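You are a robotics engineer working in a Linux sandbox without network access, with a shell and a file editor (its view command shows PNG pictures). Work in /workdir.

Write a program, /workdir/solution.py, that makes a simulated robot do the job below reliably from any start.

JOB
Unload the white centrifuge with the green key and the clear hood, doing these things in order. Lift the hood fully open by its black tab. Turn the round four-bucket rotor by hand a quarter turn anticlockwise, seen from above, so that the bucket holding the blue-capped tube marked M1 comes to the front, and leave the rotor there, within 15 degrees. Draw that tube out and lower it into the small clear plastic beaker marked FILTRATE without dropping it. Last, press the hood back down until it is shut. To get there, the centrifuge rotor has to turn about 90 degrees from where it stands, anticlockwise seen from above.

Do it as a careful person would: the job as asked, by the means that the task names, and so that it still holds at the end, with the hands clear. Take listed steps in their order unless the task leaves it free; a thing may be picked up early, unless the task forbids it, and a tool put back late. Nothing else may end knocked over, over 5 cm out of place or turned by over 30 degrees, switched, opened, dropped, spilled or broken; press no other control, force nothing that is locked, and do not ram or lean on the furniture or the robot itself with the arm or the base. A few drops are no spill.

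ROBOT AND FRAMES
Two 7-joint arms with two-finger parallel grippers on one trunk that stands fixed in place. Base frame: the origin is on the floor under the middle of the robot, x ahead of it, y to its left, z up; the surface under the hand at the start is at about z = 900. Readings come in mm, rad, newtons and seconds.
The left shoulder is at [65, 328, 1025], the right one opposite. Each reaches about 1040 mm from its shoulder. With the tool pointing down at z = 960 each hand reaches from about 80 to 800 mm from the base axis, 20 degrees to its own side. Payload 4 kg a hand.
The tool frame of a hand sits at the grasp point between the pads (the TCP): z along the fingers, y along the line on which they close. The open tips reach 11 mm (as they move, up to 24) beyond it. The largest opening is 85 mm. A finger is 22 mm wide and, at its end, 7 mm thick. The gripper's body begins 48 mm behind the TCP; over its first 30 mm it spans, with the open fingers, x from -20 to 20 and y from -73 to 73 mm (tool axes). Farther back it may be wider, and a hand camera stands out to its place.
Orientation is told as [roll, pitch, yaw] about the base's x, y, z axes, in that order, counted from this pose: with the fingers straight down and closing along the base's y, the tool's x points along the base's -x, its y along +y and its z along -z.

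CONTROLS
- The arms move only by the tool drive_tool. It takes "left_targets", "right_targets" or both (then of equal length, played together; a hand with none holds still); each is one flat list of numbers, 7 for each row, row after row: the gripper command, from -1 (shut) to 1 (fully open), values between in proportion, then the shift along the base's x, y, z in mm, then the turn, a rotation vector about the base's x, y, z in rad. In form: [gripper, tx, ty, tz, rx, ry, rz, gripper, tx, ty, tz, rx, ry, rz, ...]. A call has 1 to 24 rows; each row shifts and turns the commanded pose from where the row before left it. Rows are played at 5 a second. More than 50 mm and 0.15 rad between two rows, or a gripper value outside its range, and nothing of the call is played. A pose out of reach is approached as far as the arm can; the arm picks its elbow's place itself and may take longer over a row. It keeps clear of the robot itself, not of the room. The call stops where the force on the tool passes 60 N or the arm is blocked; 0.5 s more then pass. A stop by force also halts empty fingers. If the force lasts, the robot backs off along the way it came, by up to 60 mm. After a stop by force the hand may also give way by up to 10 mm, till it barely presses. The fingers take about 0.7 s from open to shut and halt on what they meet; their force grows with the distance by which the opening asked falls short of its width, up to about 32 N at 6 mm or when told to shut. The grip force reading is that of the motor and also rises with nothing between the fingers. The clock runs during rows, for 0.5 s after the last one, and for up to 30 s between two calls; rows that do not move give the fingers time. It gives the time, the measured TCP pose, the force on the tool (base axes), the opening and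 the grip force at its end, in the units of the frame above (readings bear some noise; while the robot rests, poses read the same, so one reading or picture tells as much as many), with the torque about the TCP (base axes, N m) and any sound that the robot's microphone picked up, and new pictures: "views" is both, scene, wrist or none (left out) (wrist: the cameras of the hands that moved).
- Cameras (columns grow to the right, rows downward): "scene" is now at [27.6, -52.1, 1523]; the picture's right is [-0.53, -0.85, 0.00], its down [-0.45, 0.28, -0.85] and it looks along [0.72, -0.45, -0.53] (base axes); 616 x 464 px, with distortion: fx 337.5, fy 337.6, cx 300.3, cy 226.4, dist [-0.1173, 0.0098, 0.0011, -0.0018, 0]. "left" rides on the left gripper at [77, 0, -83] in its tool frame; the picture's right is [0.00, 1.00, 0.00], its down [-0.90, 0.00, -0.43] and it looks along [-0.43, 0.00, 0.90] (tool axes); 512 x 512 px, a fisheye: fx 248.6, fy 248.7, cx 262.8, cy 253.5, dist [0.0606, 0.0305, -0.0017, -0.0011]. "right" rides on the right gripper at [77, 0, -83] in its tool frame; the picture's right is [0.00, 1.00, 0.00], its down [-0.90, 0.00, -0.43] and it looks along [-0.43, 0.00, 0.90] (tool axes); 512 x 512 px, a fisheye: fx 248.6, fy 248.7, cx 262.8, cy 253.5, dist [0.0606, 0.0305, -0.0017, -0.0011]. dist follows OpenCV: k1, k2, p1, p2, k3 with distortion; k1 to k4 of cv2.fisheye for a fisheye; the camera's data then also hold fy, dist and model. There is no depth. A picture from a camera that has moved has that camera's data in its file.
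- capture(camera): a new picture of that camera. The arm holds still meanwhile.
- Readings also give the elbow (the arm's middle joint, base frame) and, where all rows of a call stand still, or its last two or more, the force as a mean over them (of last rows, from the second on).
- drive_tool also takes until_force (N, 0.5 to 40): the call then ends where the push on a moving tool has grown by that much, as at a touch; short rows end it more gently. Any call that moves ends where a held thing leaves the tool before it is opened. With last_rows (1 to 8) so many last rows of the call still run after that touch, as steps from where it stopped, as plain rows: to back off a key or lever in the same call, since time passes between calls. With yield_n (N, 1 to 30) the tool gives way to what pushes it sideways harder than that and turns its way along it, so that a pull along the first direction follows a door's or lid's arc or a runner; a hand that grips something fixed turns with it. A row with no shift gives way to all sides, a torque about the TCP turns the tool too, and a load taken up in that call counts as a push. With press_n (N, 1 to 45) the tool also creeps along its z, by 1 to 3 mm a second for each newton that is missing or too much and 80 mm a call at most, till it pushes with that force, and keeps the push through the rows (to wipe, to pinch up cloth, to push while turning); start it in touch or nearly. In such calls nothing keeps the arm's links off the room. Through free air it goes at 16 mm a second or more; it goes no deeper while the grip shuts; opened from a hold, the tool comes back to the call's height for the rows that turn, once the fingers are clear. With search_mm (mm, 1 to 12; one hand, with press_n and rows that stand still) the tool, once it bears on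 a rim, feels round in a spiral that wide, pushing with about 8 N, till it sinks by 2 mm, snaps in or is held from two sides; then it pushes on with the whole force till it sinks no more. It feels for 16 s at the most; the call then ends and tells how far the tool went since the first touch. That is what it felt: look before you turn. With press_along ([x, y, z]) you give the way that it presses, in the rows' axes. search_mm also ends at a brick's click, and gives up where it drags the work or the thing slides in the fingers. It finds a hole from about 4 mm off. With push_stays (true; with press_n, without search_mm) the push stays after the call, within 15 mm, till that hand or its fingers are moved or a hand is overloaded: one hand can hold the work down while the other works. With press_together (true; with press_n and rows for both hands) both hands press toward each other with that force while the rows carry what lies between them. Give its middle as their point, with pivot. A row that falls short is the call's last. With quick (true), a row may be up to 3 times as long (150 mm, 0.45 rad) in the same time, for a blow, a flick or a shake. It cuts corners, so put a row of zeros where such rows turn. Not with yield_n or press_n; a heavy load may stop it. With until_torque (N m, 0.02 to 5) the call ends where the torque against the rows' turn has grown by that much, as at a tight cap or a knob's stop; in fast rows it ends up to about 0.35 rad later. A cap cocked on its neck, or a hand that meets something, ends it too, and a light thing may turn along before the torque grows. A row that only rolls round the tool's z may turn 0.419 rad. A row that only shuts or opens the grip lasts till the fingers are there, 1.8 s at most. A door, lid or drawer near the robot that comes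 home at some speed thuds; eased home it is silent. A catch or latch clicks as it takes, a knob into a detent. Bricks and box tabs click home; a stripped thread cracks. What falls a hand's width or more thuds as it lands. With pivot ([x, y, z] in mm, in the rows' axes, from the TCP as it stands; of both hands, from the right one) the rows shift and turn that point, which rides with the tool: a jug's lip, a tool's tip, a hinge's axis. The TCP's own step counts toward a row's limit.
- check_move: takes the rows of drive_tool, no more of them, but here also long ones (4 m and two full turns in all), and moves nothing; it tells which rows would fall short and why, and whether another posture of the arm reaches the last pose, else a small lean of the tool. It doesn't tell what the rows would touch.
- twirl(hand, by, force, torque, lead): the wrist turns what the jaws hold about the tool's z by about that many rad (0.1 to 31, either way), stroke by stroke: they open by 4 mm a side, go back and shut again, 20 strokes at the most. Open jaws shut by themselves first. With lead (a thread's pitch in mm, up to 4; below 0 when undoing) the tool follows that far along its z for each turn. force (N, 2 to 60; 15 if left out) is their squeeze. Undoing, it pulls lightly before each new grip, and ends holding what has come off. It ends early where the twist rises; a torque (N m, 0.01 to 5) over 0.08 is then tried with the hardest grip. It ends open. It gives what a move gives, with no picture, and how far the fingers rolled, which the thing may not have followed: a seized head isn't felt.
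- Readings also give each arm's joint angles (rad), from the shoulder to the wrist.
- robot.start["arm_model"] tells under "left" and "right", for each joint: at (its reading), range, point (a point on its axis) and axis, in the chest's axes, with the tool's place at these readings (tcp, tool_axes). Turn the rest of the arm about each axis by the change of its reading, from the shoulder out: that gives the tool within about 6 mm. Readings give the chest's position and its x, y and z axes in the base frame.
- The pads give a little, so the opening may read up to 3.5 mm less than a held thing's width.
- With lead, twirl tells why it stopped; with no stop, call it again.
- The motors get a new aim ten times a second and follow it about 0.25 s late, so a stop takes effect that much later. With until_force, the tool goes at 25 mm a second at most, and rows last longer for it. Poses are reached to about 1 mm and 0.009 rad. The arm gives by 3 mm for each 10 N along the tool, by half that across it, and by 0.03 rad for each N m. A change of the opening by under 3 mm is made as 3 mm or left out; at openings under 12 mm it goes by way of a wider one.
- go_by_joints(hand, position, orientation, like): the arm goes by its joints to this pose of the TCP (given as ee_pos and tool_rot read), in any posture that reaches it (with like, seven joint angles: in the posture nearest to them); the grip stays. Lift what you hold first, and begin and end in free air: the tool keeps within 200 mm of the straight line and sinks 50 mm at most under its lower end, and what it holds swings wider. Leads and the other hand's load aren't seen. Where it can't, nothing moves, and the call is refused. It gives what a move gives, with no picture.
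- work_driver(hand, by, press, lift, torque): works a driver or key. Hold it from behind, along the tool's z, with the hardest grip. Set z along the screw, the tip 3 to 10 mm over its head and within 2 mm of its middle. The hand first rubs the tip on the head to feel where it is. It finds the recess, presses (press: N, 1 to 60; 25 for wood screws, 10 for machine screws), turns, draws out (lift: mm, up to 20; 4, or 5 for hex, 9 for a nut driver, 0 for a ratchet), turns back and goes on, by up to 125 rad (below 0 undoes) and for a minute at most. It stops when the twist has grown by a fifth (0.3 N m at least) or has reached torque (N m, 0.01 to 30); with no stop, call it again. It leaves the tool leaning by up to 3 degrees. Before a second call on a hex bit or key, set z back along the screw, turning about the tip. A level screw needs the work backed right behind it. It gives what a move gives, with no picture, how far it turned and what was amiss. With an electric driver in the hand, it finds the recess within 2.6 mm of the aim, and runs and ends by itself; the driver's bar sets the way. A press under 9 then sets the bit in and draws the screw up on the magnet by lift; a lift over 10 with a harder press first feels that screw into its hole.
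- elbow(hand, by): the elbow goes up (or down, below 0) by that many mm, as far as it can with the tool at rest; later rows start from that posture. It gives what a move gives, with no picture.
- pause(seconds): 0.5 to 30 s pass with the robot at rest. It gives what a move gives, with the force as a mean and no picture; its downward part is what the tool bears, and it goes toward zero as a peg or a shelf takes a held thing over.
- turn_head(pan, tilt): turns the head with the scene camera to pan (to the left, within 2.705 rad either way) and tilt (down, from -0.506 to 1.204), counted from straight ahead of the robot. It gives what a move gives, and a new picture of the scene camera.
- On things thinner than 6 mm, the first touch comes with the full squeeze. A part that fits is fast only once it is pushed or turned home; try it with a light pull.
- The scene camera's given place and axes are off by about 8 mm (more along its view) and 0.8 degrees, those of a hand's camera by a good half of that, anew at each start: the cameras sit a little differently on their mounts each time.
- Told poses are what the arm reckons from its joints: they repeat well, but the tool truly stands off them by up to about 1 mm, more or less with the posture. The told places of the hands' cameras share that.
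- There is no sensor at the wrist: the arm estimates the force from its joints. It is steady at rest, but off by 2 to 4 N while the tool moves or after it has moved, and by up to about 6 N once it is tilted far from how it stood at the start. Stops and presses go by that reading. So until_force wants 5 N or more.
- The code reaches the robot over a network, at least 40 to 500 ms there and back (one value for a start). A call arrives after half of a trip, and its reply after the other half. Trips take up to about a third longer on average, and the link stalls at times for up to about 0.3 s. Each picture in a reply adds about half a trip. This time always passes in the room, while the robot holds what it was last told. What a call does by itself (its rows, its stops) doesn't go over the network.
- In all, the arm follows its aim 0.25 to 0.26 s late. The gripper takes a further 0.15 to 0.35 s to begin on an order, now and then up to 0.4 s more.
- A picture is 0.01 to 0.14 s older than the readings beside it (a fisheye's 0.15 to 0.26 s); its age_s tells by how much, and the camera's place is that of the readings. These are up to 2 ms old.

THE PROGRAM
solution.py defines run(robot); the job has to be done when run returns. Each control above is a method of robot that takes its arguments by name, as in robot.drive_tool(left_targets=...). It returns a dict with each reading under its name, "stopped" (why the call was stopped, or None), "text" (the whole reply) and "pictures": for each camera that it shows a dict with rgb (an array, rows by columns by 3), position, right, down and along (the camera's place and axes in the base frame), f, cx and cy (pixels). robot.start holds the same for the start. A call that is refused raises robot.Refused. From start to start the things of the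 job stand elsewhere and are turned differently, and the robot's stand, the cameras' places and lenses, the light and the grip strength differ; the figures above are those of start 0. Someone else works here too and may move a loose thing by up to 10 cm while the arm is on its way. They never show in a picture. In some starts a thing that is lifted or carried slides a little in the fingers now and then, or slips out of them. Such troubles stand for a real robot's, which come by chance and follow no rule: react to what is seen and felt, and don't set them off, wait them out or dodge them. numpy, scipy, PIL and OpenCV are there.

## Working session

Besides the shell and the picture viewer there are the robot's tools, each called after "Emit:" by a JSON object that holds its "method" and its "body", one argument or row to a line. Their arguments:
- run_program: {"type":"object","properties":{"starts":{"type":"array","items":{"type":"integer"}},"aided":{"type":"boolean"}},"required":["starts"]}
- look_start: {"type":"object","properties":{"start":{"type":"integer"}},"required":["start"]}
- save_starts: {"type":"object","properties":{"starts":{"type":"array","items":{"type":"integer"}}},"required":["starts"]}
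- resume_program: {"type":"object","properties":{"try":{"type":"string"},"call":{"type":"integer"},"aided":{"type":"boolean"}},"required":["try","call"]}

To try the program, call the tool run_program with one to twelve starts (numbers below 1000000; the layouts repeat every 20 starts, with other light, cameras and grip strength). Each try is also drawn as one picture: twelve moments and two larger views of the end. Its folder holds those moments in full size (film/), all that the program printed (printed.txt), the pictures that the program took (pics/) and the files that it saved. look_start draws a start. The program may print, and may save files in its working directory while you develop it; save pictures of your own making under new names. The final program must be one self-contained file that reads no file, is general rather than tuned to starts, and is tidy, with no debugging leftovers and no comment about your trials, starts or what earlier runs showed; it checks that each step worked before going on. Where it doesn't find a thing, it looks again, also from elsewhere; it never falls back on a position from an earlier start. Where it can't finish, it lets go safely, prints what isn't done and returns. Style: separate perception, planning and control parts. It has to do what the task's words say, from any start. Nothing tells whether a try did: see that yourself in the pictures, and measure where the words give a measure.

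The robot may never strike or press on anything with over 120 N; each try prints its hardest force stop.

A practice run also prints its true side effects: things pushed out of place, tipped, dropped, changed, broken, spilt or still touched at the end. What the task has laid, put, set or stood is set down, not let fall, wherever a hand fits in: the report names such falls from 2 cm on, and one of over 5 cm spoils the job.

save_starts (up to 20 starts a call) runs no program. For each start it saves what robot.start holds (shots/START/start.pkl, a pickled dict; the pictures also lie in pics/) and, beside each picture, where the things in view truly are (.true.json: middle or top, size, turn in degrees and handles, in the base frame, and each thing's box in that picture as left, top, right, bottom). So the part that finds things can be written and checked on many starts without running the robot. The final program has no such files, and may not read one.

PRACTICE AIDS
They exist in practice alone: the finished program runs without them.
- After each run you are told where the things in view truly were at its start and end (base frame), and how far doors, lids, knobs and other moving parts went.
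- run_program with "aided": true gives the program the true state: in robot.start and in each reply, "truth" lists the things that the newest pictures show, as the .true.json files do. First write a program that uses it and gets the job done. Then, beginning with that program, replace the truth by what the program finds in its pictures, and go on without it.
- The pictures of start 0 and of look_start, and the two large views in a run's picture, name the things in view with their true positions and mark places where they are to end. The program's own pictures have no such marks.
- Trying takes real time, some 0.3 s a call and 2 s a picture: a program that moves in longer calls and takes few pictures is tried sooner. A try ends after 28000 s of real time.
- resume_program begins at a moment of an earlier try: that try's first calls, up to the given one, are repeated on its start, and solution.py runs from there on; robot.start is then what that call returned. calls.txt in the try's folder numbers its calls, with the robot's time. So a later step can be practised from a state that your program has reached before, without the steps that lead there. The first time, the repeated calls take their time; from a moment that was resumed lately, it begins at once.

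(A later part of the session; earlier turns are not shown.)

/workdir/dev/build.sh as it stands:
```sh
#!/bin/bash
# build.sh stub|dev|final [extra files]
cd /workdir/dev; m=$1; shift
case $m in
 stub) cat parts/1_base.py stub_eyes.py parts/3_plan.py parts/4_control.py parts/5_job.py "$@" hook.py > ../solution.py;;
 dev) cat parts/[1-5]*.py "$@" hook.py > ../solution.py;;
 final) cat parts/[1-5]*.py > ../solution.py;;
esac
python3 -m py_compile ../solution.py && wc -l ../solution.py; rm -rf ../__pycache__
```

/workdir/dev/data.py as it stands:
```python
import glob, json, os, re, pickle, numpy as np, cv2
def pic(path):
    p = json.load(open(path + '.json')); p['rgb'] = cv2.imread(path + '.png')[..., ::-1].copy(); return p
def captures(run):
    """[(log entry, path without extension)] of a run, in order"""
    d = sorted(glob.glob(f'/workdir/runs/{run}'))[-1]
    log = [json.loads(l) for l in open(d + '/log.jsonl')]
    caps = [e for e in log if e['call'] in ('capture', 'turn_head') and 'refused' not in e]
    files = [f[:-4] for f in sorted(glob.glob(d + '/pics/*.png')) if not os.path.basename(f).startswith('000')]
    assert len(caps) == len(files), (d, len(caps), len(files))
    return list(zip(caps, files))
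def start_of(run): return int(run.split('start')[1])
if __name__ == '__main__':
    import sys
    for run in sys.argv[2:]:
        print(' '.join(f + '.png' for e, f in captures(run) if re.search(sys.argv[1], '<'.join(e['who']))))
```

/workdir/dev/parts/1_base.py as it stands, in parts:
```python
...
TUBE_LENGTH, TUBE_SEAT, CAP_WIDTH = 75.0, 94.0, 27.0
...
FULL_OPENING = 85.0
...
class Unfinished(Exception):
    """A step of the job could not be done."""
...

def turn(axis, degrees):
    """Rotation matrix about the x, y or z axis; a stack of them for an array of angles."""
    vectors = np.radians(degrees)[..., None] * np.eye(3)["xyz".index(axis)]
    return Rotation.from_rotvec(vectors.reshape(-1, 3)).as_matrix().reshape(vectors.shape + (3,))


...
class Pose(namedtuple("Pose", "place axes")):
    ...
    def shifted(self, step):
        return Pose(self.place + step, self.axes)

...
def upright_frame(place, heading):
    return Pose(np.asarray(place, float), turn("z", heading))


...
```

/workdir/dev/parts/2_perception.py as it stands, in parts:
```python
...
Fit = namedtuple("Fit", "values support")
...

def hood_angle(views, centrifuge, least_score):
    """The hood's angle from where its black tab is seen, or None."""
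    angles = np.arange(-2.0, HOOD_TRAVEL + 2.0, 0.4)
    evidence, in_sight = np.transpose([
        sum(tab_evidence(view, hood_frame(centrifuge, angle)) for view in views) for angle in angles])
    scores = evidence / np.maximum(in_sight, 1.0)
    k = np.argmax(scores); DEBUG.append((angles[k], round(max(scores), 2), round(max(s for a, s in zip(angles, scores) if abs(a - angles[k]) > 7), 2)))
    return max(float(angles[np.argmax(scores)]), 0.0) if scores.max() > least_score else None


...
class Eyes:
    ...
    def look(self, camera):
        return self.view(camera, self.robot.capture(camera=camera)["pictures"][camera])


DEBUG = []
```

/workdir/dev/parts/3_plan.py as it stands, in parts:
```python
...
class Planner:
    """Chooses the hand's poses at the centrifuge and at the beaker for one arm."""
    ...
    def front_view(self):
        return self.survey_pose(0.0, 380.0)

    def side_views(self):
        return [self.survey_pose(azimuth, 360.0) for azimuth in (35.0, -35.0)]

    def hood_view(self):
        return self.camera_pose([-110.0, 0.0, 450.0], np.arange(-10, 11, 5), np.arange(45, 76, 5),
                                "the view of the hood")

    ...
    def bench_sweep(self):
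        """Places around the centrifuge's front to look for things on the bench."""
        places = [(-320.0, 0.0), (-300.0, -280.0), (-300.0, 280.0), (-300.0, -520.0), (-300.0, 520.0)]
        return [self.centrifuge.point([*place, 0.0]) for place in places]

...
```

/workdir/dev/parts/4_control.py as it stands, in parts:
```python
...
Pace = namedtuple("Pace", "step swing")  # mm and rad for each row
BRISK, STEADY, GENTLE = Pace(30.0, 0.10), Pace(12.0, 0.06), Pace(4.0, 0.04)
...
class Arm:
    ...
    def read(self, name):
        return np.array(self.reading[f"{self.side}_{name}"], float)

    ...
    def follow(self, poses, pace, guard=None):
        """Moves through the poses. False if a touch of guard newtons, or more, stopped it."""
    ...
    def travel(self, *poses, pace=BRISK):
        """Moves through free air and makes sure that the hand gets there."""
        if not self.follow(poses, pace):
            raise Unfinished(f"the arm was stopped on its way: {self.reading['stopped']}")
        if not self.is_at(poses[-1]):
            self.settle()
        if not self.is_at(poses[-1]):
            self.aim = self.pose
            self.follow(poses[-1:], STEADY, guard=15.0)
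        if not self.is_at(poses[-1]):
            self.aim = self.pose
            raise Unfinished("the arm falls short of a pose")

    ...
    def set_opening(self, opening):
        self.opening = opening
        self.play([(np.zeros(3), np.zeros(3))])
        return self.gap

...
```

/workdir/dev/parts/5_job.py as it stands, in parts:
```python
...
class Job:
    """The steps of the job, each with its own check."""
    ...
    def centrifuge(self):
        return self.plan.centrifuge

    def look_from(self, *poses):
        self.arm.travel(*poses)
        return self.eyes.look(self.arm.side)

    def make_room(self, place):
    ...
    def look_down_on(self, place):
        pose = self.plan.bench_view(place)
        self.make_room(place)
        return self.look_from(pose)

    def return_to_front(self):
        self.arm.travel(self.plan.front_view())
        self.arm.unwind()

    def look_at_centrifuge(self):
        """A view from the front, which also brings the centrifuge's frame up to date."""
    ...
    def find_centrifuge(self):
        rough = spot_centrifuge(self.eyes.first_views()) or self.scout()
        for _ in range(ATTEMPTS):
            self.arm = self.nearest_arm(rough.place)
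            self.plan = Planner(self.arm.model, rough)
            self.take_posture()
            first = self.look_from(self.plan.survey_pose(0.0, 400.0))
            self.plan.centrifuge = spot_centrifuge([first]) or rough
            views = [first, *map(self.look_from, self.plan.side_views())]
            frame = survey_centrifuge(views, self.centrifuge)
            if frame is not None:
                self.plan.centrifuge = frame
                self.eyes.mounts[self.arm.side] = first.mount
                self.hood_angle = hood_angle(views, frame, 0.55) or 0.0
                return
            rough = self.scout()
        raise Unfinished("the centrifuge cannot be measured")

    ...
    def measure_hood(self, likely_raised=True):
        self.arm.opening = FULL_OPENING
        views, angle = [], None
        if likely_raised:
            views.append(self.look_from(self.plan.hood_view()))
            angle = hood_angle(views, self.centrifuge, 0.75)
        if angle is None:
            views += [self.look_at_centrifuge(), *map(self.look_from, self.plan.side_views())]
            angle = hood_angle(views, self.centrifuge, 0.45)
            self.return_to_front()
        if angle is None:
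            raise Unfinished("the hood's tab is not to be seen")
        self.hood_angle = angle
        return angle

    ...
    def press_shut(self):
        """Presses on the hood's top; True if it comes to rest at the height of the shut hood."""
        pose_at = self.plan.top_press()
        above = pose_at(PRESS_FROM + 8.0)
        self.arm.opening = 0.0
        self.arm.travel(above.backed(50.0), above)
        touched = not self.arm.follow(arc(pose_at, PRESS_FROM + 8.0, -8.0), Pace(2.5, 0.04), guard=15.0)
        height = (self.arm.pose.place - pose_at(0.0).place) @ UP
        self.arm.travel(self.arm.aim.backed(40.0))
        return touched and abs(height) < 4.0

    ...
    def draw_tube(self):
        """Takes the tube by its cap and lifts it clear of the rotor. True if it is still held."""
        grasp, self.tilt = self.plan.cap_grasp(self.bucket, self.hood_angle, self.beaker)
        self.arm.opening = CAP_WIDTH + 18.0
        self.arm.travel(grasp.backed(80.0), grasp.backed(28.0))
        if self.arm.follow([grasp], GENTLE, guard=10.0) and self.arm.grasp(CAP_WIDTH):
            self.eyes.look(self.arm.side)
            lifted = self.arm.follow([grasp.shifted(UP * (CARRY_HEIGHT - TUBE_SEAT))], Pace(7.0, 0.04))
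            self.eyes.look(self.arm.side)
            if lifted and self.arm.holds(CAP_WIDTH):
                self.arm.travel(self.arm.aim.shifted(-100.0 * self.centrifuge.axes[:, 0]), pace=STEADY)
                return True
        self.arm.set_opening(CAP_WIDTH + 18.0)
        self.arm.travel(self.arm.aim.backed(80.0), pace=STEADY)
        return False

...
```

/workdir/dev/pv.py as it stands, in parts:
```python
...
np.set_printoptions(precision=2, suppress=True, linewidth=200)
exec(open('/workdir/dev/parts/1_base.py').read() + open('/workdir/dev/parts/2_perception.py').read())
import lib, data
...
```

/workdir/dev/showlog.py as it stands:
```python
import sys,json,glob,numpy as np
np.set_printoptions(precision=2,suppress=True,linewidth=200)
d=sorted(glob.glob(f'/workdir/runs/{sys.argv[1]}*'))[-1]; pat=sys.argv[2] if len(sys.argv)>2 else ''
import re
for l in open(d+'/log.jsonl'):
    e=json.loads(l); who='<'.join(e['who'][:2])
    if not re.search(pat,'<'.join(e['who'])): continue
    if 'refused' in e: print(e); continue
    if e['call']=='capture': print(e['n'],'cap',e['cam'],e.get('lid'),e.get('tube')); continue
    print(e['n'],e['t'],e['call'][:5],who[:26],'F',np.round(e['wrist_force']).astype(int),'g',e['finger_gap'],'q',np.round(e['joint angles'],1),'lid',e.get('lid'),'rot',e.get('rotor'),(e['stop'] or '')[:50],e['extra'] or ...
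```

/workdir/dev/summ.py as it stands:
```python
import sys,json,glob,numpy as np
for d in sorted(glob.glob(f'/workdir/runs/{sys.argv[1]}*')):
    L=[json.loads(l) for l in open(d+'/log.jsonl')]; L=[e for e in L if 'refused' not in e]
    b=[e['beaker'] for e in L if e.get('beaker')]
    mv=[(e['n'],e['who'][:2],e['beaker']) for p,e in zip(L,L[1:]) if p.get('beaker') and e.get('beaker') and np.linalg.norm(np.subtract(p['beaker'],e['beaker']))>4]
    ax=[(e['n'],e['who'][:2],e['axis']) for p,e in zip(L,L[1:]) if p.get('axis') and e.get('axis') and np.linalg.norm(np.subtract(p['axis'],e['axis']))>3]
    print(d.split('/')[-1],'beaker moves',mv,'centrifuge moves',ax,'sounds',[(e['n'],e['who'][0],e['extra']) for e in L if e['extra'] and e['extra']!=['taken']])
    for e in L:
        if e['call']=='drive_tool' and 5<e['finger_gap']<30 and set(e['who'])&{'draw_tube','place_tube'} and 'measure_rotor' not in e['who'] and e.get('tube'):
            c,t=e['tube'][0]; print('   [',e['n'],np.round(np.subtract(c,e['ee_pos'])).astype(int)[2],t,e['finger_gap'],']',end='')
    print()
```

```bash
cd /workdir/dev; cat mont.py; F=$(python3 data.py 'draw_tube|place_tube' 014_start52 014_start46); echo $F | tr ' ' '\n' | wc -l; python3 mont.py /workdir/tmp/m.png 4 0.8 $F; python3 showlog.py 014_start46 'move_tube' | cut -c1-150
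```

```text
import sys,cv2,numpy as np
out,n,sc=sys.argv[1],int(sys.argv[2]),float(sys.argv[3])
ims=[cv2.imread(f) for f in sys.argv[4:]]
for im,f in zip(ims,sys.argv[4:]): cv2.putText(im,'/'.join(f.split('/')[-3::2])[:-4],(4,16),0,0.5,(0,255,255),1)
h=max(i.shape[0] for i in ims); w=max(i.shape[1] for i in ims)
ims=[cv2.copyMakeBorder(i,0,h-i.shape[0],0,w-i.shape[1],0) for i in ims]
while len(ims)%n: ims.append(ims[0]*0)
M=np.vstack([np.hstack(ims[i:i+n]) for i in range(0,len(ims),n)])
cv2.imwrite(out,cv2.resize(M,None,fx=sc,fy=sc,interpolation=cv2.INTER_CUBIC if sc>1 else cv2.INTER_AREA))
12
70 141.3 drive draw_tube<move_tube F [1 1 2] g 44.9 q [-0.3  0.5 -0.3  1.   0.4  1.3 -0.7] lid None rot None  
71 144.1 drive draw_tube<move_tube F [0 0 0] g 44.9 q [-0.3  0.6 -0.3  1.1  0.4  1.2 -0.7] lid None rot None  
72 146.0 drive draw_tube<move_tube F [0 0 0] g 26.4 q [-0.3  0.6 -0.3  1.1  0.4  1.2 -0.7] lid None rot None  
73 cap right None None
74 149.4 drive draw_tube<move_tube F [ 0 -2  0] g 26.4 q [-0.3  0.6 -0.3  0.8  0.4  1.4 -0.6] lid None rot None  
75 cap right None None
76 152.5 drive draw_tube<move_tube F [ 0 -1  0] g 25.9 q [-0.2  0.4 -0.3  1.2  0.4  1.4 -0.8] lid None rot None  
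77 155.9 drive look_from<place_tube F [2 0 2] g 25.9 q [-0.1 -0.2 -0.3  1.9  0.3  1.5 -1.7] lid None rot None  
78 cap right None None
79 158.2 drive lower_tube<place_tube F [ 0 -2  2] g 25.9 q [-0.2 -0.2 -0.1  2.   0.4  1.3 -1.4] lid None rot None  
80 cap right None None
81 163.1 drive lower_to<lower_tube F [0 0 2] g 25.9 q [-0.2 -0.1 -0.1  2.2  0.4  1.  -1.6] lid None rot None  
82 cap right None None
83 166.2 drive lower_to<lower_tube F [-1  0  3] g 25.9 q [-0.2 -0.1 -0.1  2.2  0.4  1.  -1.6] lid None rot None stopped in row 13 (right hand): the fo
84 167.4 drive place_tube<move_tube F [0 0 2] g 31.7 q [-0.2 -0.1 -0.1  2.2  0.4  1.  -1.6] lid None rot None  
85 170.2 drive place_tube<move_tube F [ 0 -2  0] g 31.7 q [-0.2 -0.2 -0.1  2.2  0.4  1.1 -1.5] lid None rot None  
86 172.3 drive look_from<place_tube F [1 0 2] g 85.2 q [-0.1 -0.2 -0.3  1.9  0.3  1.5 -1.7] lid None rot None  
87 cap right None None
88 175.5 drive return_to_front<look_at_ce F [-2 -1  2] g 85.2 q [-0.   0.1 -0.4  1.5  0.7  1.2 -1.3] lid None rot None  
89 176.8 drive look_from<look_at_centrifu F [-2 -1  2] g 85.2 q [-0.   0.1 -0.4  1.6  0.7  1.2 -1.3] lid None rot None  
90 cap right None None
```

View /workdir/tmp/m.png

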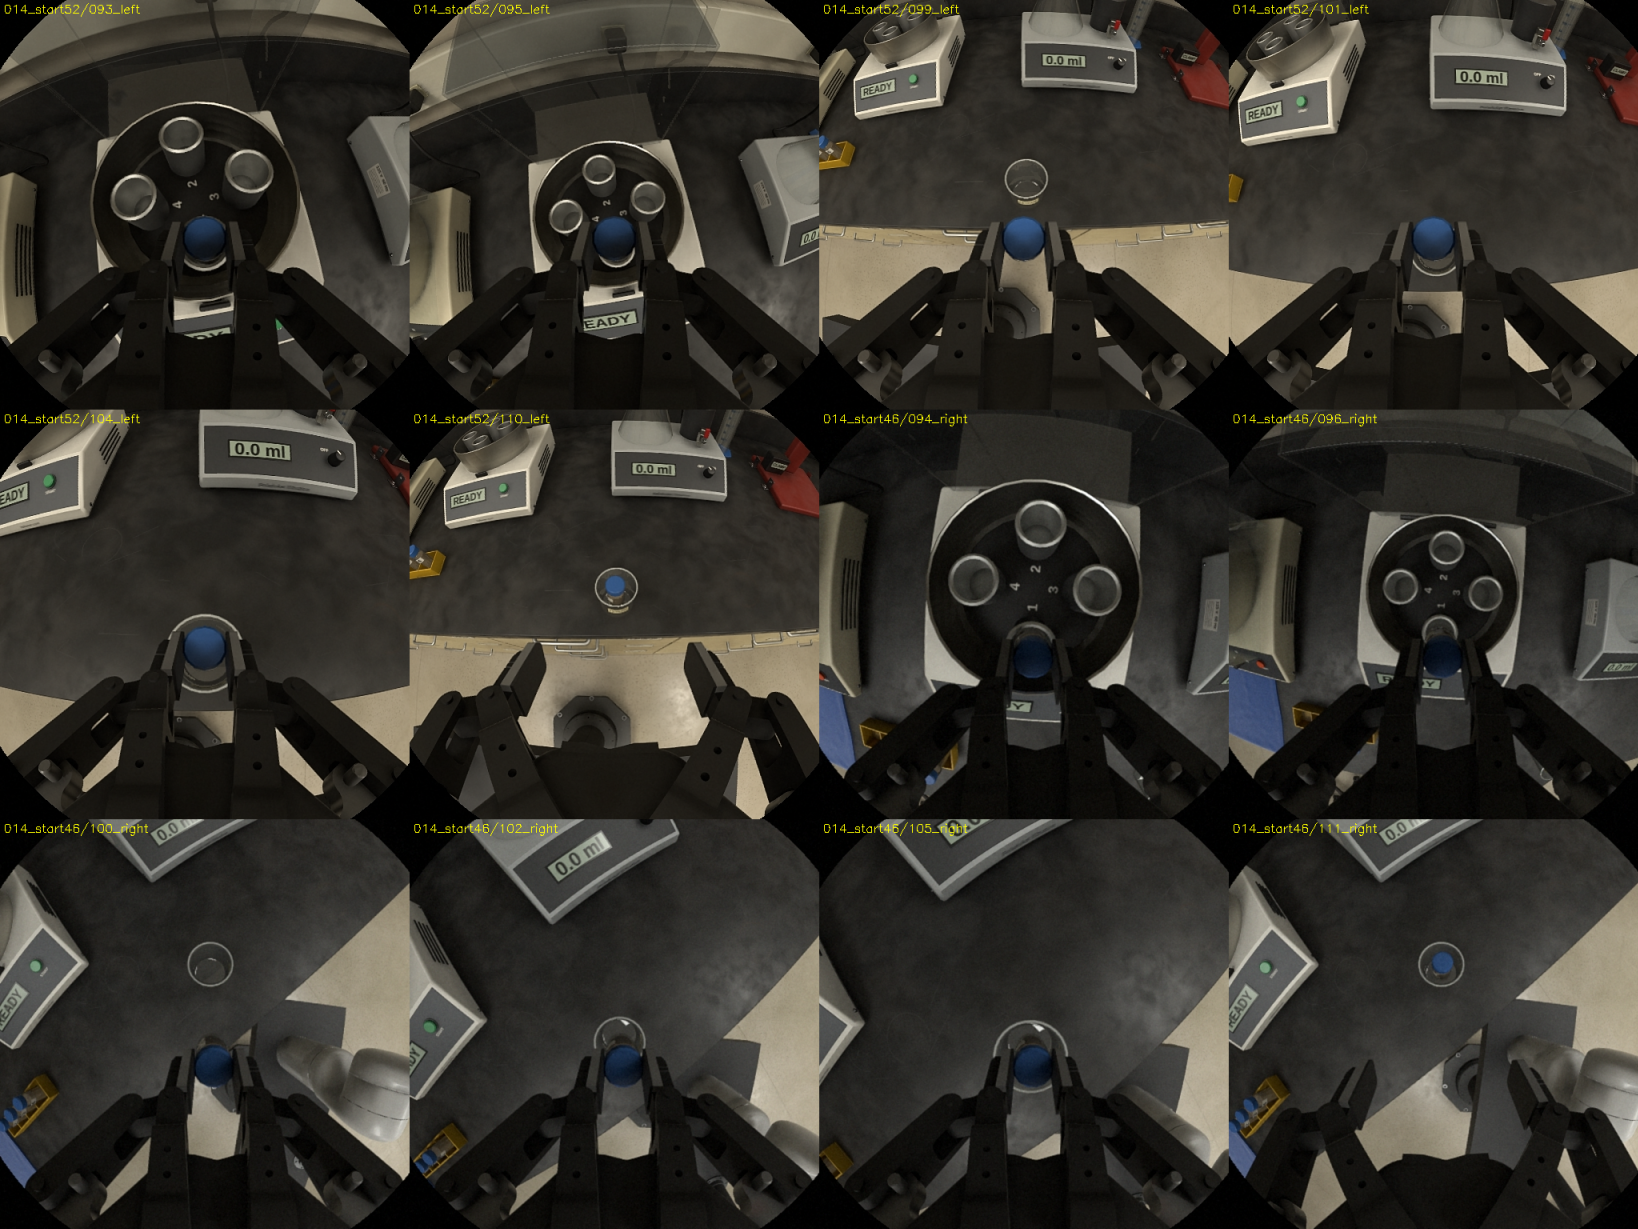

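```bash
cd /workdir/dev; cat > gaps.py <<'E'
import sys,json,glob,numpy as np,cv2,data,re
for pre in sys.argv[1:]:
  for d in sorted(glob.glob(f'/workdir/runs/{pre}*')):
    L=[json.loads(l) for l in open(d+'/log.jsonl')]; L=[e for e in L if 'refused' not in e]
    g=[(e['finger_gap'],e['grasp_force']) for e in L if e['call']=='drive_tool' and 'move_tube' in e['who'] and 15<e['finger_gap']<29]
    z=[e['ee_pos'][2] for e in L if e['call']=='drive_tool' and e['who'][0]=='lower_to' and e['stop']]
    caps=[]
    for e,f in data.captures(d.split('/')[-1]):
        if re.search('draw_tube|place_tube','<'.join(e['who'])):
            im=cv2.GaussianBlur(cv2.imread(f+'.png').astype(np.float32),(0,0),1)[250:370,200:330]
            m=(im[...,0]-np.maximum(im[...,1],im[...,2]))/(im[...,0]+25)>0.13
            if m.sum()>900: y,x=np.nonzero(m); caps.append((round(y.mean()+250,1),int(m.sum())))
    print(d.split('/')[-1],[a for a,b in g],g[0][1] if g else None,'z',z,caps,[(e['n'],e['who'][0],e['extra']) for e in L if e['extra'] and e['extra']!=['taken']] or '')
E
python3 gaps.py 014 013_start26 013_start39 012; python3 summ.py 012 | grep '\['| cut -c1-250
```

```text
014_start41 [25.6, 25.6, 25.6, 25.6, 25.6, 25.6, 25.6] 33.6 z [988.2] [(np.float64(312.0), 2444), (np.float64(313.2), 2383), (np.float64(311.7), 2450), (np.float64(312.0), 2467), (np.float64(312.2), 2474)] 
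014_start46 [26.4, 26.4, 25.9, 25.9, 25.9, 25.9, 25.9] 41.2 z [988.8] [(np.float64(311.2), 1968), (np.float64(310.0), 1875), (np.float64(308.2), 1969), (np.float64(308.5), 2004), (np.float64(308.3), 2010)] [(105, 'press_shut', ['heard: thud'])]
014_start47 [25.9, 25.9, 25.9, 25.9, 25.9, 25.9, 25.9] 37.9 z [986.6] [(np.float64(302.5), 1620), (np.float64(302.0), 1646), (np.float64(303.3), 1890), (np.float64(302.1), 1662), (np.float64(303.0), 1760)] 
014_start52 [26.8, 26.8, 26.8, 26.8, 26.8, 26.8, 26.8] 26.0 z [988.0] [(np.float64(292.5), 1743), (np.float64(291.4), 1699), (np.float64(296.5), 2270), (np.float64(296.4), 2260), (np.float64(296.7), 2258)] 
014_start54 [26.2, 25.8, 25.8, 25.8, 25.8, 25.8, 25.8] 35.3 z [984.9] [(np.float64(292.4), 1970), (np.float64(291.7), 1891), (np.float64(292.6), 1980), (np.float64(292.5), 1970), (np.float64(293.6), 2033)] 
014_start59 [26.9, 26.9, 26.9, 26.9, 26.9, 26.9, 26.9] 23.5 z [986.4] [(np.float64(295.3), 2101), (np.float64(294.8), 2032), (np.float64(297.1), 2218), (np.float64(297.2), 2184), (np.float64(297.7), 2218)] 
013_start26 [25.7, 25.7, 25.7, 25.7, 25.7, 25.7, 25.7] 30.8 z [988.4] [(np.float64(310.2), 1749), (np.float64(309.1), 1689), (np.float64(307.6), 1763), (np.float64(307.7), 1775), (np.float64(307.7), 1757)] 
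013_start39 [26.9, 26.9, 26.9, 26.9, 26.9, 26.9, 26.9] 26.7 z [986.2] [(np.float64(299.8), 2499), (np.float64(300.0), 2496), (np.float64(300.8), 2565), (np.float64(300.7), 2556), (np.float64(301.1), 2571)] 
012_start0 [] None z [] [(np.float64(318.1), 1966), (np.float64(317.9), 2098), (np.float64(317.8), 2117), (np.float64(317.3), 2104), (np.float64(317.9), 2057)] 
012_start11 [] None z [] [(np.float64(309.2), 1718), (np.float64(307.9), 1689), (np.float64(308.7), 1730), (np.float64(308.7), 1752), (np.float64(308.7), 1748)] 
012_start13 [] None z [] [(np.float64(311.7), 1601), (np.float64(311.5), 1726), (np.float64(311.3), 1712), (np.float64(311.6), 1697), (np.float64(311.4), 1686)] 
012_start17 [] None z [] [(np.float64(307.0), 1632), (np.float64(305.8), 1830), (np.float64(305.4), 1834), (np.float64(305.5), 1843), (np.float64(305.4), 1832)] 
012_start2 [] None z [] [(np.float64(305.4), 1891), (np.float64(304.8), 1996), (np.float64(304.9), 1990), (np.float64(304.9), 1996), (np.float64(304.8), 1999)] 
012_start27 [] None z [] [(np.float64(300.0), 1912), (np.float64(300.4), 1902), (np.float64(300.5), 1887), (np.float64(300.6), 1928), (np.float64(300.5), 1938)] 
012_start5 [] None z [] [(np.float64(307.3), 1976), (np.float64(306.5), 2019), (np.float64(307.0), 2020), (np.float64(306.7), 2014), (np.float64(306.6), 2019)] 
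012_start8 [] None z [] [(np.float64(298.4), 1687), (np.float64(300.8), 2070), (np.float64(299.0), 1814), (np.float64(299.7), 1932), (np.float64(299.8), 1922)] 
012_start0 beaker moves [] centrifuge moves [] sounds []
   [ 62 -49 0 26.0 ]   [ 63 -49 0 26.0 ]   [ 65 -49 0 26.0 ]   [ 67 -49 0 26.0 ]   [ 69 -49 0 26.0 ]   [ 71 -49 0 26.0 ]   [ 73 -49 0 26.0 ]
012_start11 beaker moves [] centrifuge moves [] sounds []
   [ 61 -48 0 25.6 ]   [ 62 -47 0 25.6 ]   [ 64 -47 0 25.6 ]   [ 66 -47 0 25.6 ]   [ 68 -48 0 25.6 ]   [ 70 -48 0 25.6 ]
012_start13 beaker moves [] centrifuge moves [] sounds []
   [ 63 -47 0 25.6 ]   [ 64 -47 0 25.6 ]   [ 66 -48 0 25.6 ]   [ 68 -48 1 25.6 ]   [ 70 -48 1 25.6 ]   [ 72 -47 1 25.6 ]
012_start17 beaker moves [] centrifuge moves [] sounds []
   [ 61 -45 0 25.5 ]   [ 62 -44 0 25.5 ]   [ 64 -44 0 25.5 ]   [ 66 -44 0 25.5 ]   [ 68 -44 0 25.5 ]   [ 70 -44 0 25.5 ]
012_start2 beaker moves [] centrifuge moves [] sounds []
   [ 65 -46 0 25.5 ]   [ 66 -46 0 25.5 ]   [ 68 -46 0 25.5 ]   [ 70 -46 0 25.5 ]   [ 72 -46 0 25.5 ]   [ 74 -46 0 25.5 ]
012_start27 beaker moves [] centrifuge moves [] sounds []
   [ 62 -45 0 25.5 ]   [ 63 -44 0 25.5 ]   [ 65 -45 0 25.5 ]   [ 67 -45 0 25.5 ]   [ 69 -45 0 25.5 ]   [ 71 -44 0 25.5 ]
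012_start5 beaker moves [] centrifuge moves [] sounds []
   [ 63 -48 0 25.6 ]   [ 64 -48 0 25.6 ]   [ 66 -47 0 25.6 ]   [ 68 -47 0 25.6 ]   [ 70 -47 0 25.6 ]   [ 72 -48 0 25.6 ]
012_start8 beaker moves [] centrifuge moves [] sounds []
   [ 62 -44 1 26.0 ]   [ 63 -44 1 26.0 ]   [ 65 -44 1 26.0 ]   [ 67 -45 1 26.0 ]   [ 69 -44 1 26.0 ]   [ 71 -45 1 26.0 ]
```

```bash
cd /workdir/dev; python3 showlog.py 014_start46 'shut_hood' | cut -c1-200; python3 showlog.py 013_start26 'press_shut|lower_by' | cut -c1-200; grep -h -o '"who": \["[a-z_]*"[^}]*heard[^]]*' /workdir/runs/01[1-4]*/log.jsonl | sed 's/"t".*heard/heard/' | sort | uniq -c
```

```text
91 179.6 drive look_from<measure_hood F [ 0 -1  1] g 85.2 q [-0.1  0.2 -0.3  1.4  1.1  1.  -1.4] lid None rot None  
92 cap right None None
93 182.5 drive pinch_tab<lower_by_tab F [0 0 4] g 58.3 q [-0.3  0.6 -0.2  1.   1.   0.8 -1.1] lid None rot None  
94 185.2 drive pinch_tab<lower_by_tab F [-1  1  4] g 58.3 q [-0.3  0.6 -0.2  0.9  1.   0.8 -1.1] lid None rot None  
95 187.2 drive pinch_tab<lower_by_tab F [1 4 4] g 40.1 q [-0.3  0.6 -0.2  0.9  1.   0.8 -1.1] lid None rot None  
96 189.9 drive swing_tab<lower_by_tab F [4 1 4] g 40.1 q [-0.3  0.5 -0.3  1.1  1.   0.9 -1.1] lid None rot None  
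97 191.9 drive repinch_tab<lower_by_tab F [ 0 -2  2] g 50.4 q [-0.3  0.5 -0.3  1.1  1.   0.9 -1.1] lid None rot None  
98 193.3 drive repinch_tab<lower_by_tab F [ 2 -1  2] g 50.4 q [-0.3  0.5 -0.3  1.2  1.   0.9 -1.1] lid None rot None  
99 195.1 drive repinch_tab<lower_by_tab F [1 2 2] g 40.1 q [-0.3  0.5 -0.3  1.2  1.   0.9 -1.1] lid None rot None  
100 199.5 drive swing_tab<lower_by_tab F [12 -3  2] g 40.1 q [-0.2  0.3 -0.3  1.6  0.9  0.9 -1.3] lid None rot None  
101 201.1 drive release_tab<lower_by_tab F [ 2 -1  2] g 58.3 q [-0.2  0.3 -0.3  1.6  0.9  0.9 -1.3] lid None rot None  
102 204.1 drive release_tab<lower_by_tab F [ 0 -2  1] g 58.3 q [-0.1  0.2 -0.4  1.4  0.8  1.2 -1.2] lid None rot None  
103 206.0 drive press_shut<shut_hood F [-1  0  2] g 0.0 q [-0.3  0.4 -0.3  1.1  0.6  1.2 -0.9] lid None rot None  
104 210.8 drive press_shut<shut_hood F [ 0 -2  3] g 0.0 q [-0.3  0.4 -0.3  1.3  0.7  1.1 -1. ] lid None rot None  
105 213.8 drive press_shut<shut_hood F [-1 -1  3] g 0.0 q [-0.2  0.4 -0.3  1.4  0.7  1.  -1.1] lid None rot None stopped in row 12 (right hand): the force on the t ['heard: thud']
106 215.3 drive press_shut<shut_hood F [ 0 -2  0] g 0.0 q [-0.2  0.3 -0.3  1.4  0.6  1.1 -1.1] lid None rot None  
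107 217.5 drive return_to_front<look_at_ce F [ 1 -1  2] g 84.7 q [-0.   0.1 -0.4  1.5  0.7  1.3 -1.3] lid None rot None  
108 218.9 drive look_from<look_at_centrifu F [ 1 -1  2] g 84.7 q [-0.   0.1 -0.4  1.5  0.7  1.3 -1.3] lid None rot None  
109 cap right None None
110 221.6 drive look_from<measure_hood F [-2  0  3] g 84.7 q [-0.1 -0.1  0.2  1.9 -0.   0.8  0.1] lid None rot None  
111 cap right None None
112 225.5 drive look_from<measure_hood F [-2 -1  2] g 84.7 q [ 0.3  0.6 -0.1  0.9  0.8  1.7 -1.7] lid None rot None  
113 cap right None None
114 228.2 drive return_to_front<measure_ho F [ 0 -1  1] g 84.7 q [ 0.1  0.1 -0.2  1.5  0.7  1.2 -1.3] lid None rot None  
103 234.4 drive pinch_tab<lower_by_tab F [ 4 -2 -1] g 58.0 q [-0.3  0.6 -0.2  1.   1.   0.9 -1.1] lid 77.1 rot 88.8  
104 237.6 drive pinch_tab<lower_by_tab F [5 0 0] g 58.0 q [-0.3  0.6 -0.2  0.9  1.   0.8 -1.1] lid 77.1 rot 88.8  
105 239.6 drive pinch_tab<lower_by_tab F [4 2 1] g 40.0 q [-0.3  0.6 -0.2  0.9  1.   0.8 -1.1] lid 77.0 rot 88.8  
106 242.8 drive swing_tab<lower_by_tab F [ 6 -1  3] g 40.0 q [-0.2  0.5 -0.3  1.1  1.   0.9 -1.1] lid 53.9 rot 88.8  
107 244.7 drive repinch_tab<lower_by_tab F [ 4 -2  0] g 49.6 q [-0.2  0.5 -0.3  1.1  1.   0.9 -1.1] lid 53.8 rot 88.8  
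108 246.6 drive repinch_tab<lower_by_tab F [ 5 -1 -1] g 49.6 q [-0.2  0.5 -0.3  1.2  1.   0.9 -1.1] lid 53.8 rot 88.8  
109 248.3 drive repinch_tab<lower_by_tab F [6 0 0] g 40.0 q [-0.2  0.5 -0.3  1.2  1.   0.9 -1.1] lid 53.8 rot 88.8  
110 253.1 drive swing_tab<lower_by_tab F [11 -4 -1] g 40.0 q [-0.2  0.3 -0.3  1.6  0.9  0.9 -1.3] lid 6.9 rot 88.8  
111 255.2 drive release_tab<lower_by_tab F [ 4 -2 -1] g 58.8 q [-0.1  0.3 -0.3  1.6  0.9  0.9 -1.3] lid 6.8 rot 88.8  
112 258.5 drive release_tab<lower_by_tab F [ 3 -2  0] g 58.8 q [-0.1  0.2 -0.3  1.4  0.8  1.2 -1.2] lid 6.8 rot 88.8  
113 260.8 drive press_shut<shut_hood F [ 2 -1 -1] g 0.0 q [-0.3  0.5 -0.3  1.1  0.6  1.2 -0.9] lid 6.8 rot 88.8  
114 265.9 drive press_shut<shut_hood F [3 0 0] g 0.0 q [-0.2  0.4 -0.3  1.3  0.7  1.1 -1. ] lid 3.4 rot 88.8  
115 269.3 drive press_shut<shut_hood F [ 3 -1  0] g 0.0 q [-0.2  0.4 -0.3  1.4  0.7  1.  -1.1] lid -0.0 rot 88.8 stopped in row 12 (right hand): the force on the t 
116 271.1 drive press_shut<shut_hood F [ 4 -1 -1] g 0.0 q [-0.2  0.3 -0.3  1.3  0.6  1.1 -1.1] lid -0.0 rot 88.8  
      4 "who": ["press_shut", "shut_hood"], heard: thud"
```

```bash
cd /workdir/dev; python3 - <<'E'
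import pickle,numpy as np
s=pickle.load(open('/workdir/shots/4/start.pkl','rb'))
m=s['arm_model']['right']; print(np.round(m['range'],2).tolist())
E
cat > x_drop.py <<'E'

import pickle, os
def resume_job(robot, n, side):
    robot.start.setdefault('arm_model', pickle.load(open(f'/workdir/shots/{n}/start.pkl','rb'))['arm_model'])
    job = Job(robot); job.arm = job.arms[side]; job.arm.opening = 0.0
    return job
def run(robot):
    job = resume_job(robot, 6, 'right'); arm = job.arm
    job.plan = Planner(arm.model, upright_frame([711.0, -527.0, 900.0], -45.0))
    arm.follow([arm.aim.shifted(job.centrifuge.axes @ SHIFT)], STEADY)
    arm.set_opening(CAP_WIDTH + 3.0); print(arm.reading['text'][-200:]); robot.pause(seconds=3.0)
    arm.opening = FULL_OPENING
    job.look_from(job.plan.front_view())
    for p in job.plan.bench_sweep()[:1]:
        job.look_down_on(p)
SHIFT = np.array([-160.0, 0.0, 0.0])
E
./build.sh dev x_drop.py
```

```text
[[-3.05, 3.05], [-2.2, 2.2], [-3.05, 3.05], [0.03, 2.53], [-3.05, 3.05], [-2.04, 2.04], [-3.05, 3.05]]
1300 ../solution.py
```

Emit:
{"method": "resume_program", "body": {
  "try": "014_start46",
  "call": 76,
  "aided": true
}}

```text
start 46: the program ran to its end; ended at 165 s after 7 calls; force stops 0; side effects: spin tube was dropped, not set down; picture: runs/015_start46/film.png
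truly, at the start (base frame, mm): centrifuge lid middle [709.0, -525.0, 1047.0], turned to -0.0 degrees (shut 0.0, open 88.0); centrifuge rotor middle [711.0, -527.0, 996.0], turned to -0.0 degrees (shut 0.0, open 360.0); centrifuge tube middle [745.0, -493.0, 1031.0], turned 45.0 degrees; plastic beaker middle [288.0, -477.0, 935.0], turned -103.0 degrees; centrifuge start key middle [567.0, -468.0, 963.0], slid to -0.0 (shut 0.0, open 3.0); centrifuge tube middle [602.0, -233.0, 941.0], turned -141.0 degrees; centrifuge tube middle [634.0, -200.0, 941.0], turned -131.0 degrees; tube rack middle [651.0, -184.0, 915.0], turned -135.0 degrees; mud bench third unit top drawer middle [398.0, -468.0, 768.0], slid to 0.0 (shut 0.0, open 400.0); centrifuge tube middle [667.0, -168.0, 941.0], turned -133.0 degrees; centrifuge middle [686.0, -502.0, 968.0], turned -135.0 degrees
truly, at the end (base frame, mm): centrifuge lid middle [813.0, -629.0, 1099.0], turned to 77.4 degrees (shut 0.0, open 88.0); centrifuge rotor middle [711.0, -527.0, 996.0], turned to 90.6 degrees (shut 0.0, open 360.0); centrifuge tube middle [476.0, -348.0, 913.0], turned 172.0 degrees; plastic beaker middle [288.0, -477.0, 935.0], turned -103.0 degrees; centrifuge tube middle [602.0, -233.0, 941.0], turned -141.0 degrees; centrifuge tube middle [634.0, -200.0, 941.0], turned -131.0 degrees; centrifuge start key middle [567.0, -468.0, 963.0], slid to -0.0 (shut 0.0, open 3.0); centrifuge tube middle [667.0, -168.0, 941.0], turned -133.0 degrees; tube rack middle [651.0, -184.0, 915.0], turned -135.0 degrees; centrifuge middle [686.0, -502.0, 968.0], turned -135.0 degrees; mud bench third unit top drawer middle [398.0, -468.0, 768.0], slid to 0.0 (shut 0.0, open 400.0)
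truly, parts that move: centrifuge lid turns from 0 (shut) to 88 (open) degrees: -0 at the start, -0 to 86.5 on the way, 77.4 at the end; centrifuge rotor turns from 0 (shut) to 360 (open) degrees: -0 at the start, -0 to 90.6 on the way, 90.6 at the end; centrifuge start key slides from 0 (shut) to 3 (open) mm: -0 at the start, -0 to -0 on the way, -0 at the end; mud bench third unit top drawer slides from 0 (shut) to 400 (open) mm: 0 at the start, 0 to 0 on the way, 0 at the end; water bath start key slides from 0 (shut) to 3 (open) mm: -0 at the start, -0 to -0 on the way, -0 at the end; filter vent valve turns from 0 (shut) to 90 (open) degrees: 90 at the start, 90 to 90 on the way, 90 at the end; water bath temp dial turns from 0 (shut) to 180 (open) degrees: 0 at the start, 0 to 0 on the way, 0 at the end; water bath hood turns from 0 (shut) to 88 (open) degrees: -0 at the start, -0 to -0 on the way, -0 at the end
1, -338.0, 1442.9]
right joints allow a turn about the tool's z of: [1.92, -4.189]
chest position: [-0.1, 0.1, 1024.8]
chest axes: [[1.0, 0.0, 0.0], [0.0, 1.0, 0.0], [0.0, 0.0, 1.0]]
heard: thud, thud
```

```bash
cd /workdir/dev; ls /workdir/runs/015_start46/pics; python3 mont.py /workdir/tmp/m.png 2 1.5 /workdir/runs/015_start46/pics/*right.png
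```

```text
105_right.json
105_right.png
107_right.json
107_right.png
```

View /workdir/tmp/m.png

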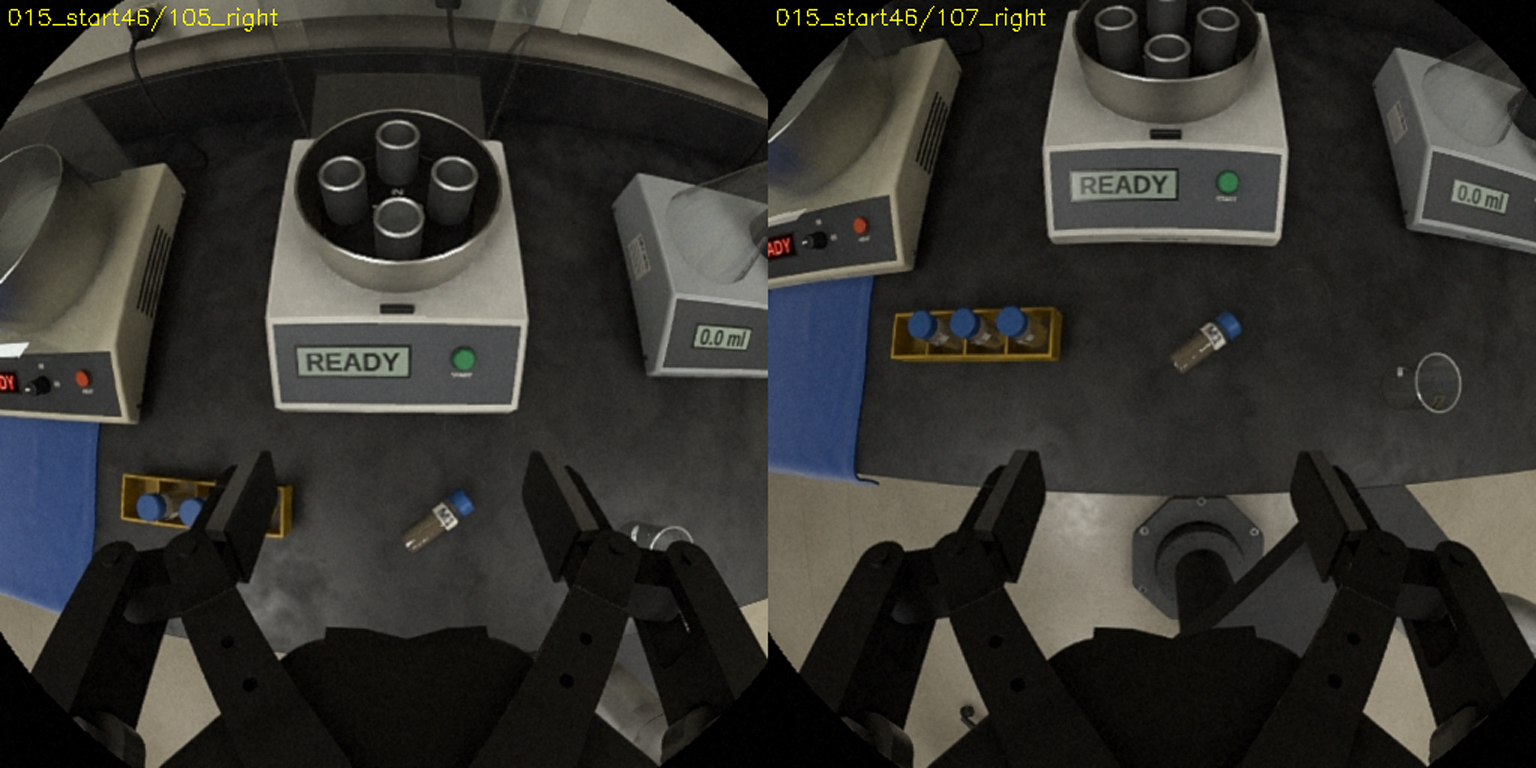

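```bash
cd /workdir/dev; cp -r parts /workdir/tmp/parts_v1; python3 - <<'E'
def sub(p, pairs):
    s=open(p).read()
    for a,b in pairs:
        assert s.count(a)==1,(p,a,s.count(a))
        s=s.replace(a,b)
    open(p,'w').write(s)
sub('parts/1_base.py',[('''def turn(axis''','''class Blocked(Unfinished):
    """A move that should have been free was cut short."""


def turn(axis''')])
sub('parts/2_perception.py',[
('''def hood_angle(views, centrifuge, least_score):
    """The hood's angle from where its black tab is seen, or None."""''','''def hood_fit(views, centrifuge):
    """The hood's angle from where its black tab is seen, and the support for it."""'''),
('''    k = np.argmax(scores); DEBUG.append((angles[k], round(max(scores), 2), round(max(s for a, s in zip(angles, scores) if abs(a - angles[k]) > 7), 2)))
    return max(float(angles[np.argmax(scores)]), 0.0) if scores.max() > least_score else None
''','''    return Fit(max(float(angles[np.argmax(scores)]), 0.0), scores.max())
'''),
('''

DEBUG = []''','''
'''),
])
sub('parts/4_control.py',[
('raise Unfinished(f"the arm was stopped','raise Blocked(f"the arm was stopped'),
('raise Unfinished("the arm falls short','raise Blocked("the arm falls short'),
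])
sub('parts/5_job.py',[
('''                self.hood_angle = hood_angle(views, frame, 0.55) or 0.0
''','''                angle, support = hood_fit(views, frame)
                self.hood_angle = angle if support > 0.55 else 0.0
'''),
('''        views, angle = [], None
        if likely_raised:
            views.append(self.look_from(self.plan.hood_view()))
            angle = hood_angle(views, self.centrifuge, 0.75)
        if angle is None:
            views += [self.look_at_centrifuge(), *map(self.look_from, self.plan.side_views())]
            angle = hood_angle(views, self.centrifuge, 0.45)
            self.return_to_front()
        if angle is None:
            raise Unfinished("the hood's tab is not to be seen")
''','''        views, support = [], 0.0
        if likely_raised:
            views.append(self.look_from(self.plan.hood_view()))
            angle, support = hood_fit(views, self.centrifuge)
        if support < 0.75:
            views += [self.look_at_centrifuge(), *map(self.look_from, self.plan.side_views())]
            angle, support = hood_fit(views, self.centrifuge)
            self.return_to_front()
        if support < 0.45:
            raise Unfinished("the hood's tab is not to be seen")
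'''),
('Pace(2.5, 0.04), guard=15.0)','Pace(1.4, 0.04), guard=15.0)'),
('''            self.eyes.look(self.arm.side)
            lifted =''','''            lifted ='''),
('''            self.eyes.look(self.arm.side)
            if lifted''','''            if lifted'''),
])
E
tail -c 300 parts/2_perception.py | cat -A | tail -5
cat >> hook.py <<'E'
_vis = open('vision.txt', 'w')
def _watch(name, show):
    f = globals()[name]
    def g(*a, **k):
        r = f(*a, **k); fr = _sys._getframe(1); who = []
        while fr:
            if fr.f_code.co_name not in ('g', '<listcomp>', '<genexpr>'): who.append(fr.f_code.co_name)
            fr = fr.f_back
        _vis.write(_json.dumps([name, who[:3], len(a[0]) if isinstance(a[0], list) else 1, show(r)]) + '\n'); _vis.flush(); return r
    globals()[name] = g
_watch('hood_fit', lambda r: [round(float(x), 2) for x in r])
_watch('beaker_fit', lambda r: [np.round(r[0][:2], 1).tolist(), round(float(r[1]), 2)])
_watch('centrifuge_fit', lambda r: [np.round([*r[0].place, r[0].heading, r[1]], 1).tolist(), round(float(r[2]), 2)])
_watch('tube_bearing', lambda r: r)
_watch('cap_in_beaker', lambda r: bool(r))
E
./build.sh dev
```

```text
$
    def look(self, camera):$
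        return self.view(camera, self.robot.capture(camera=camera)["pictures"][camera])$
$
$
1300 ../solution.py
```

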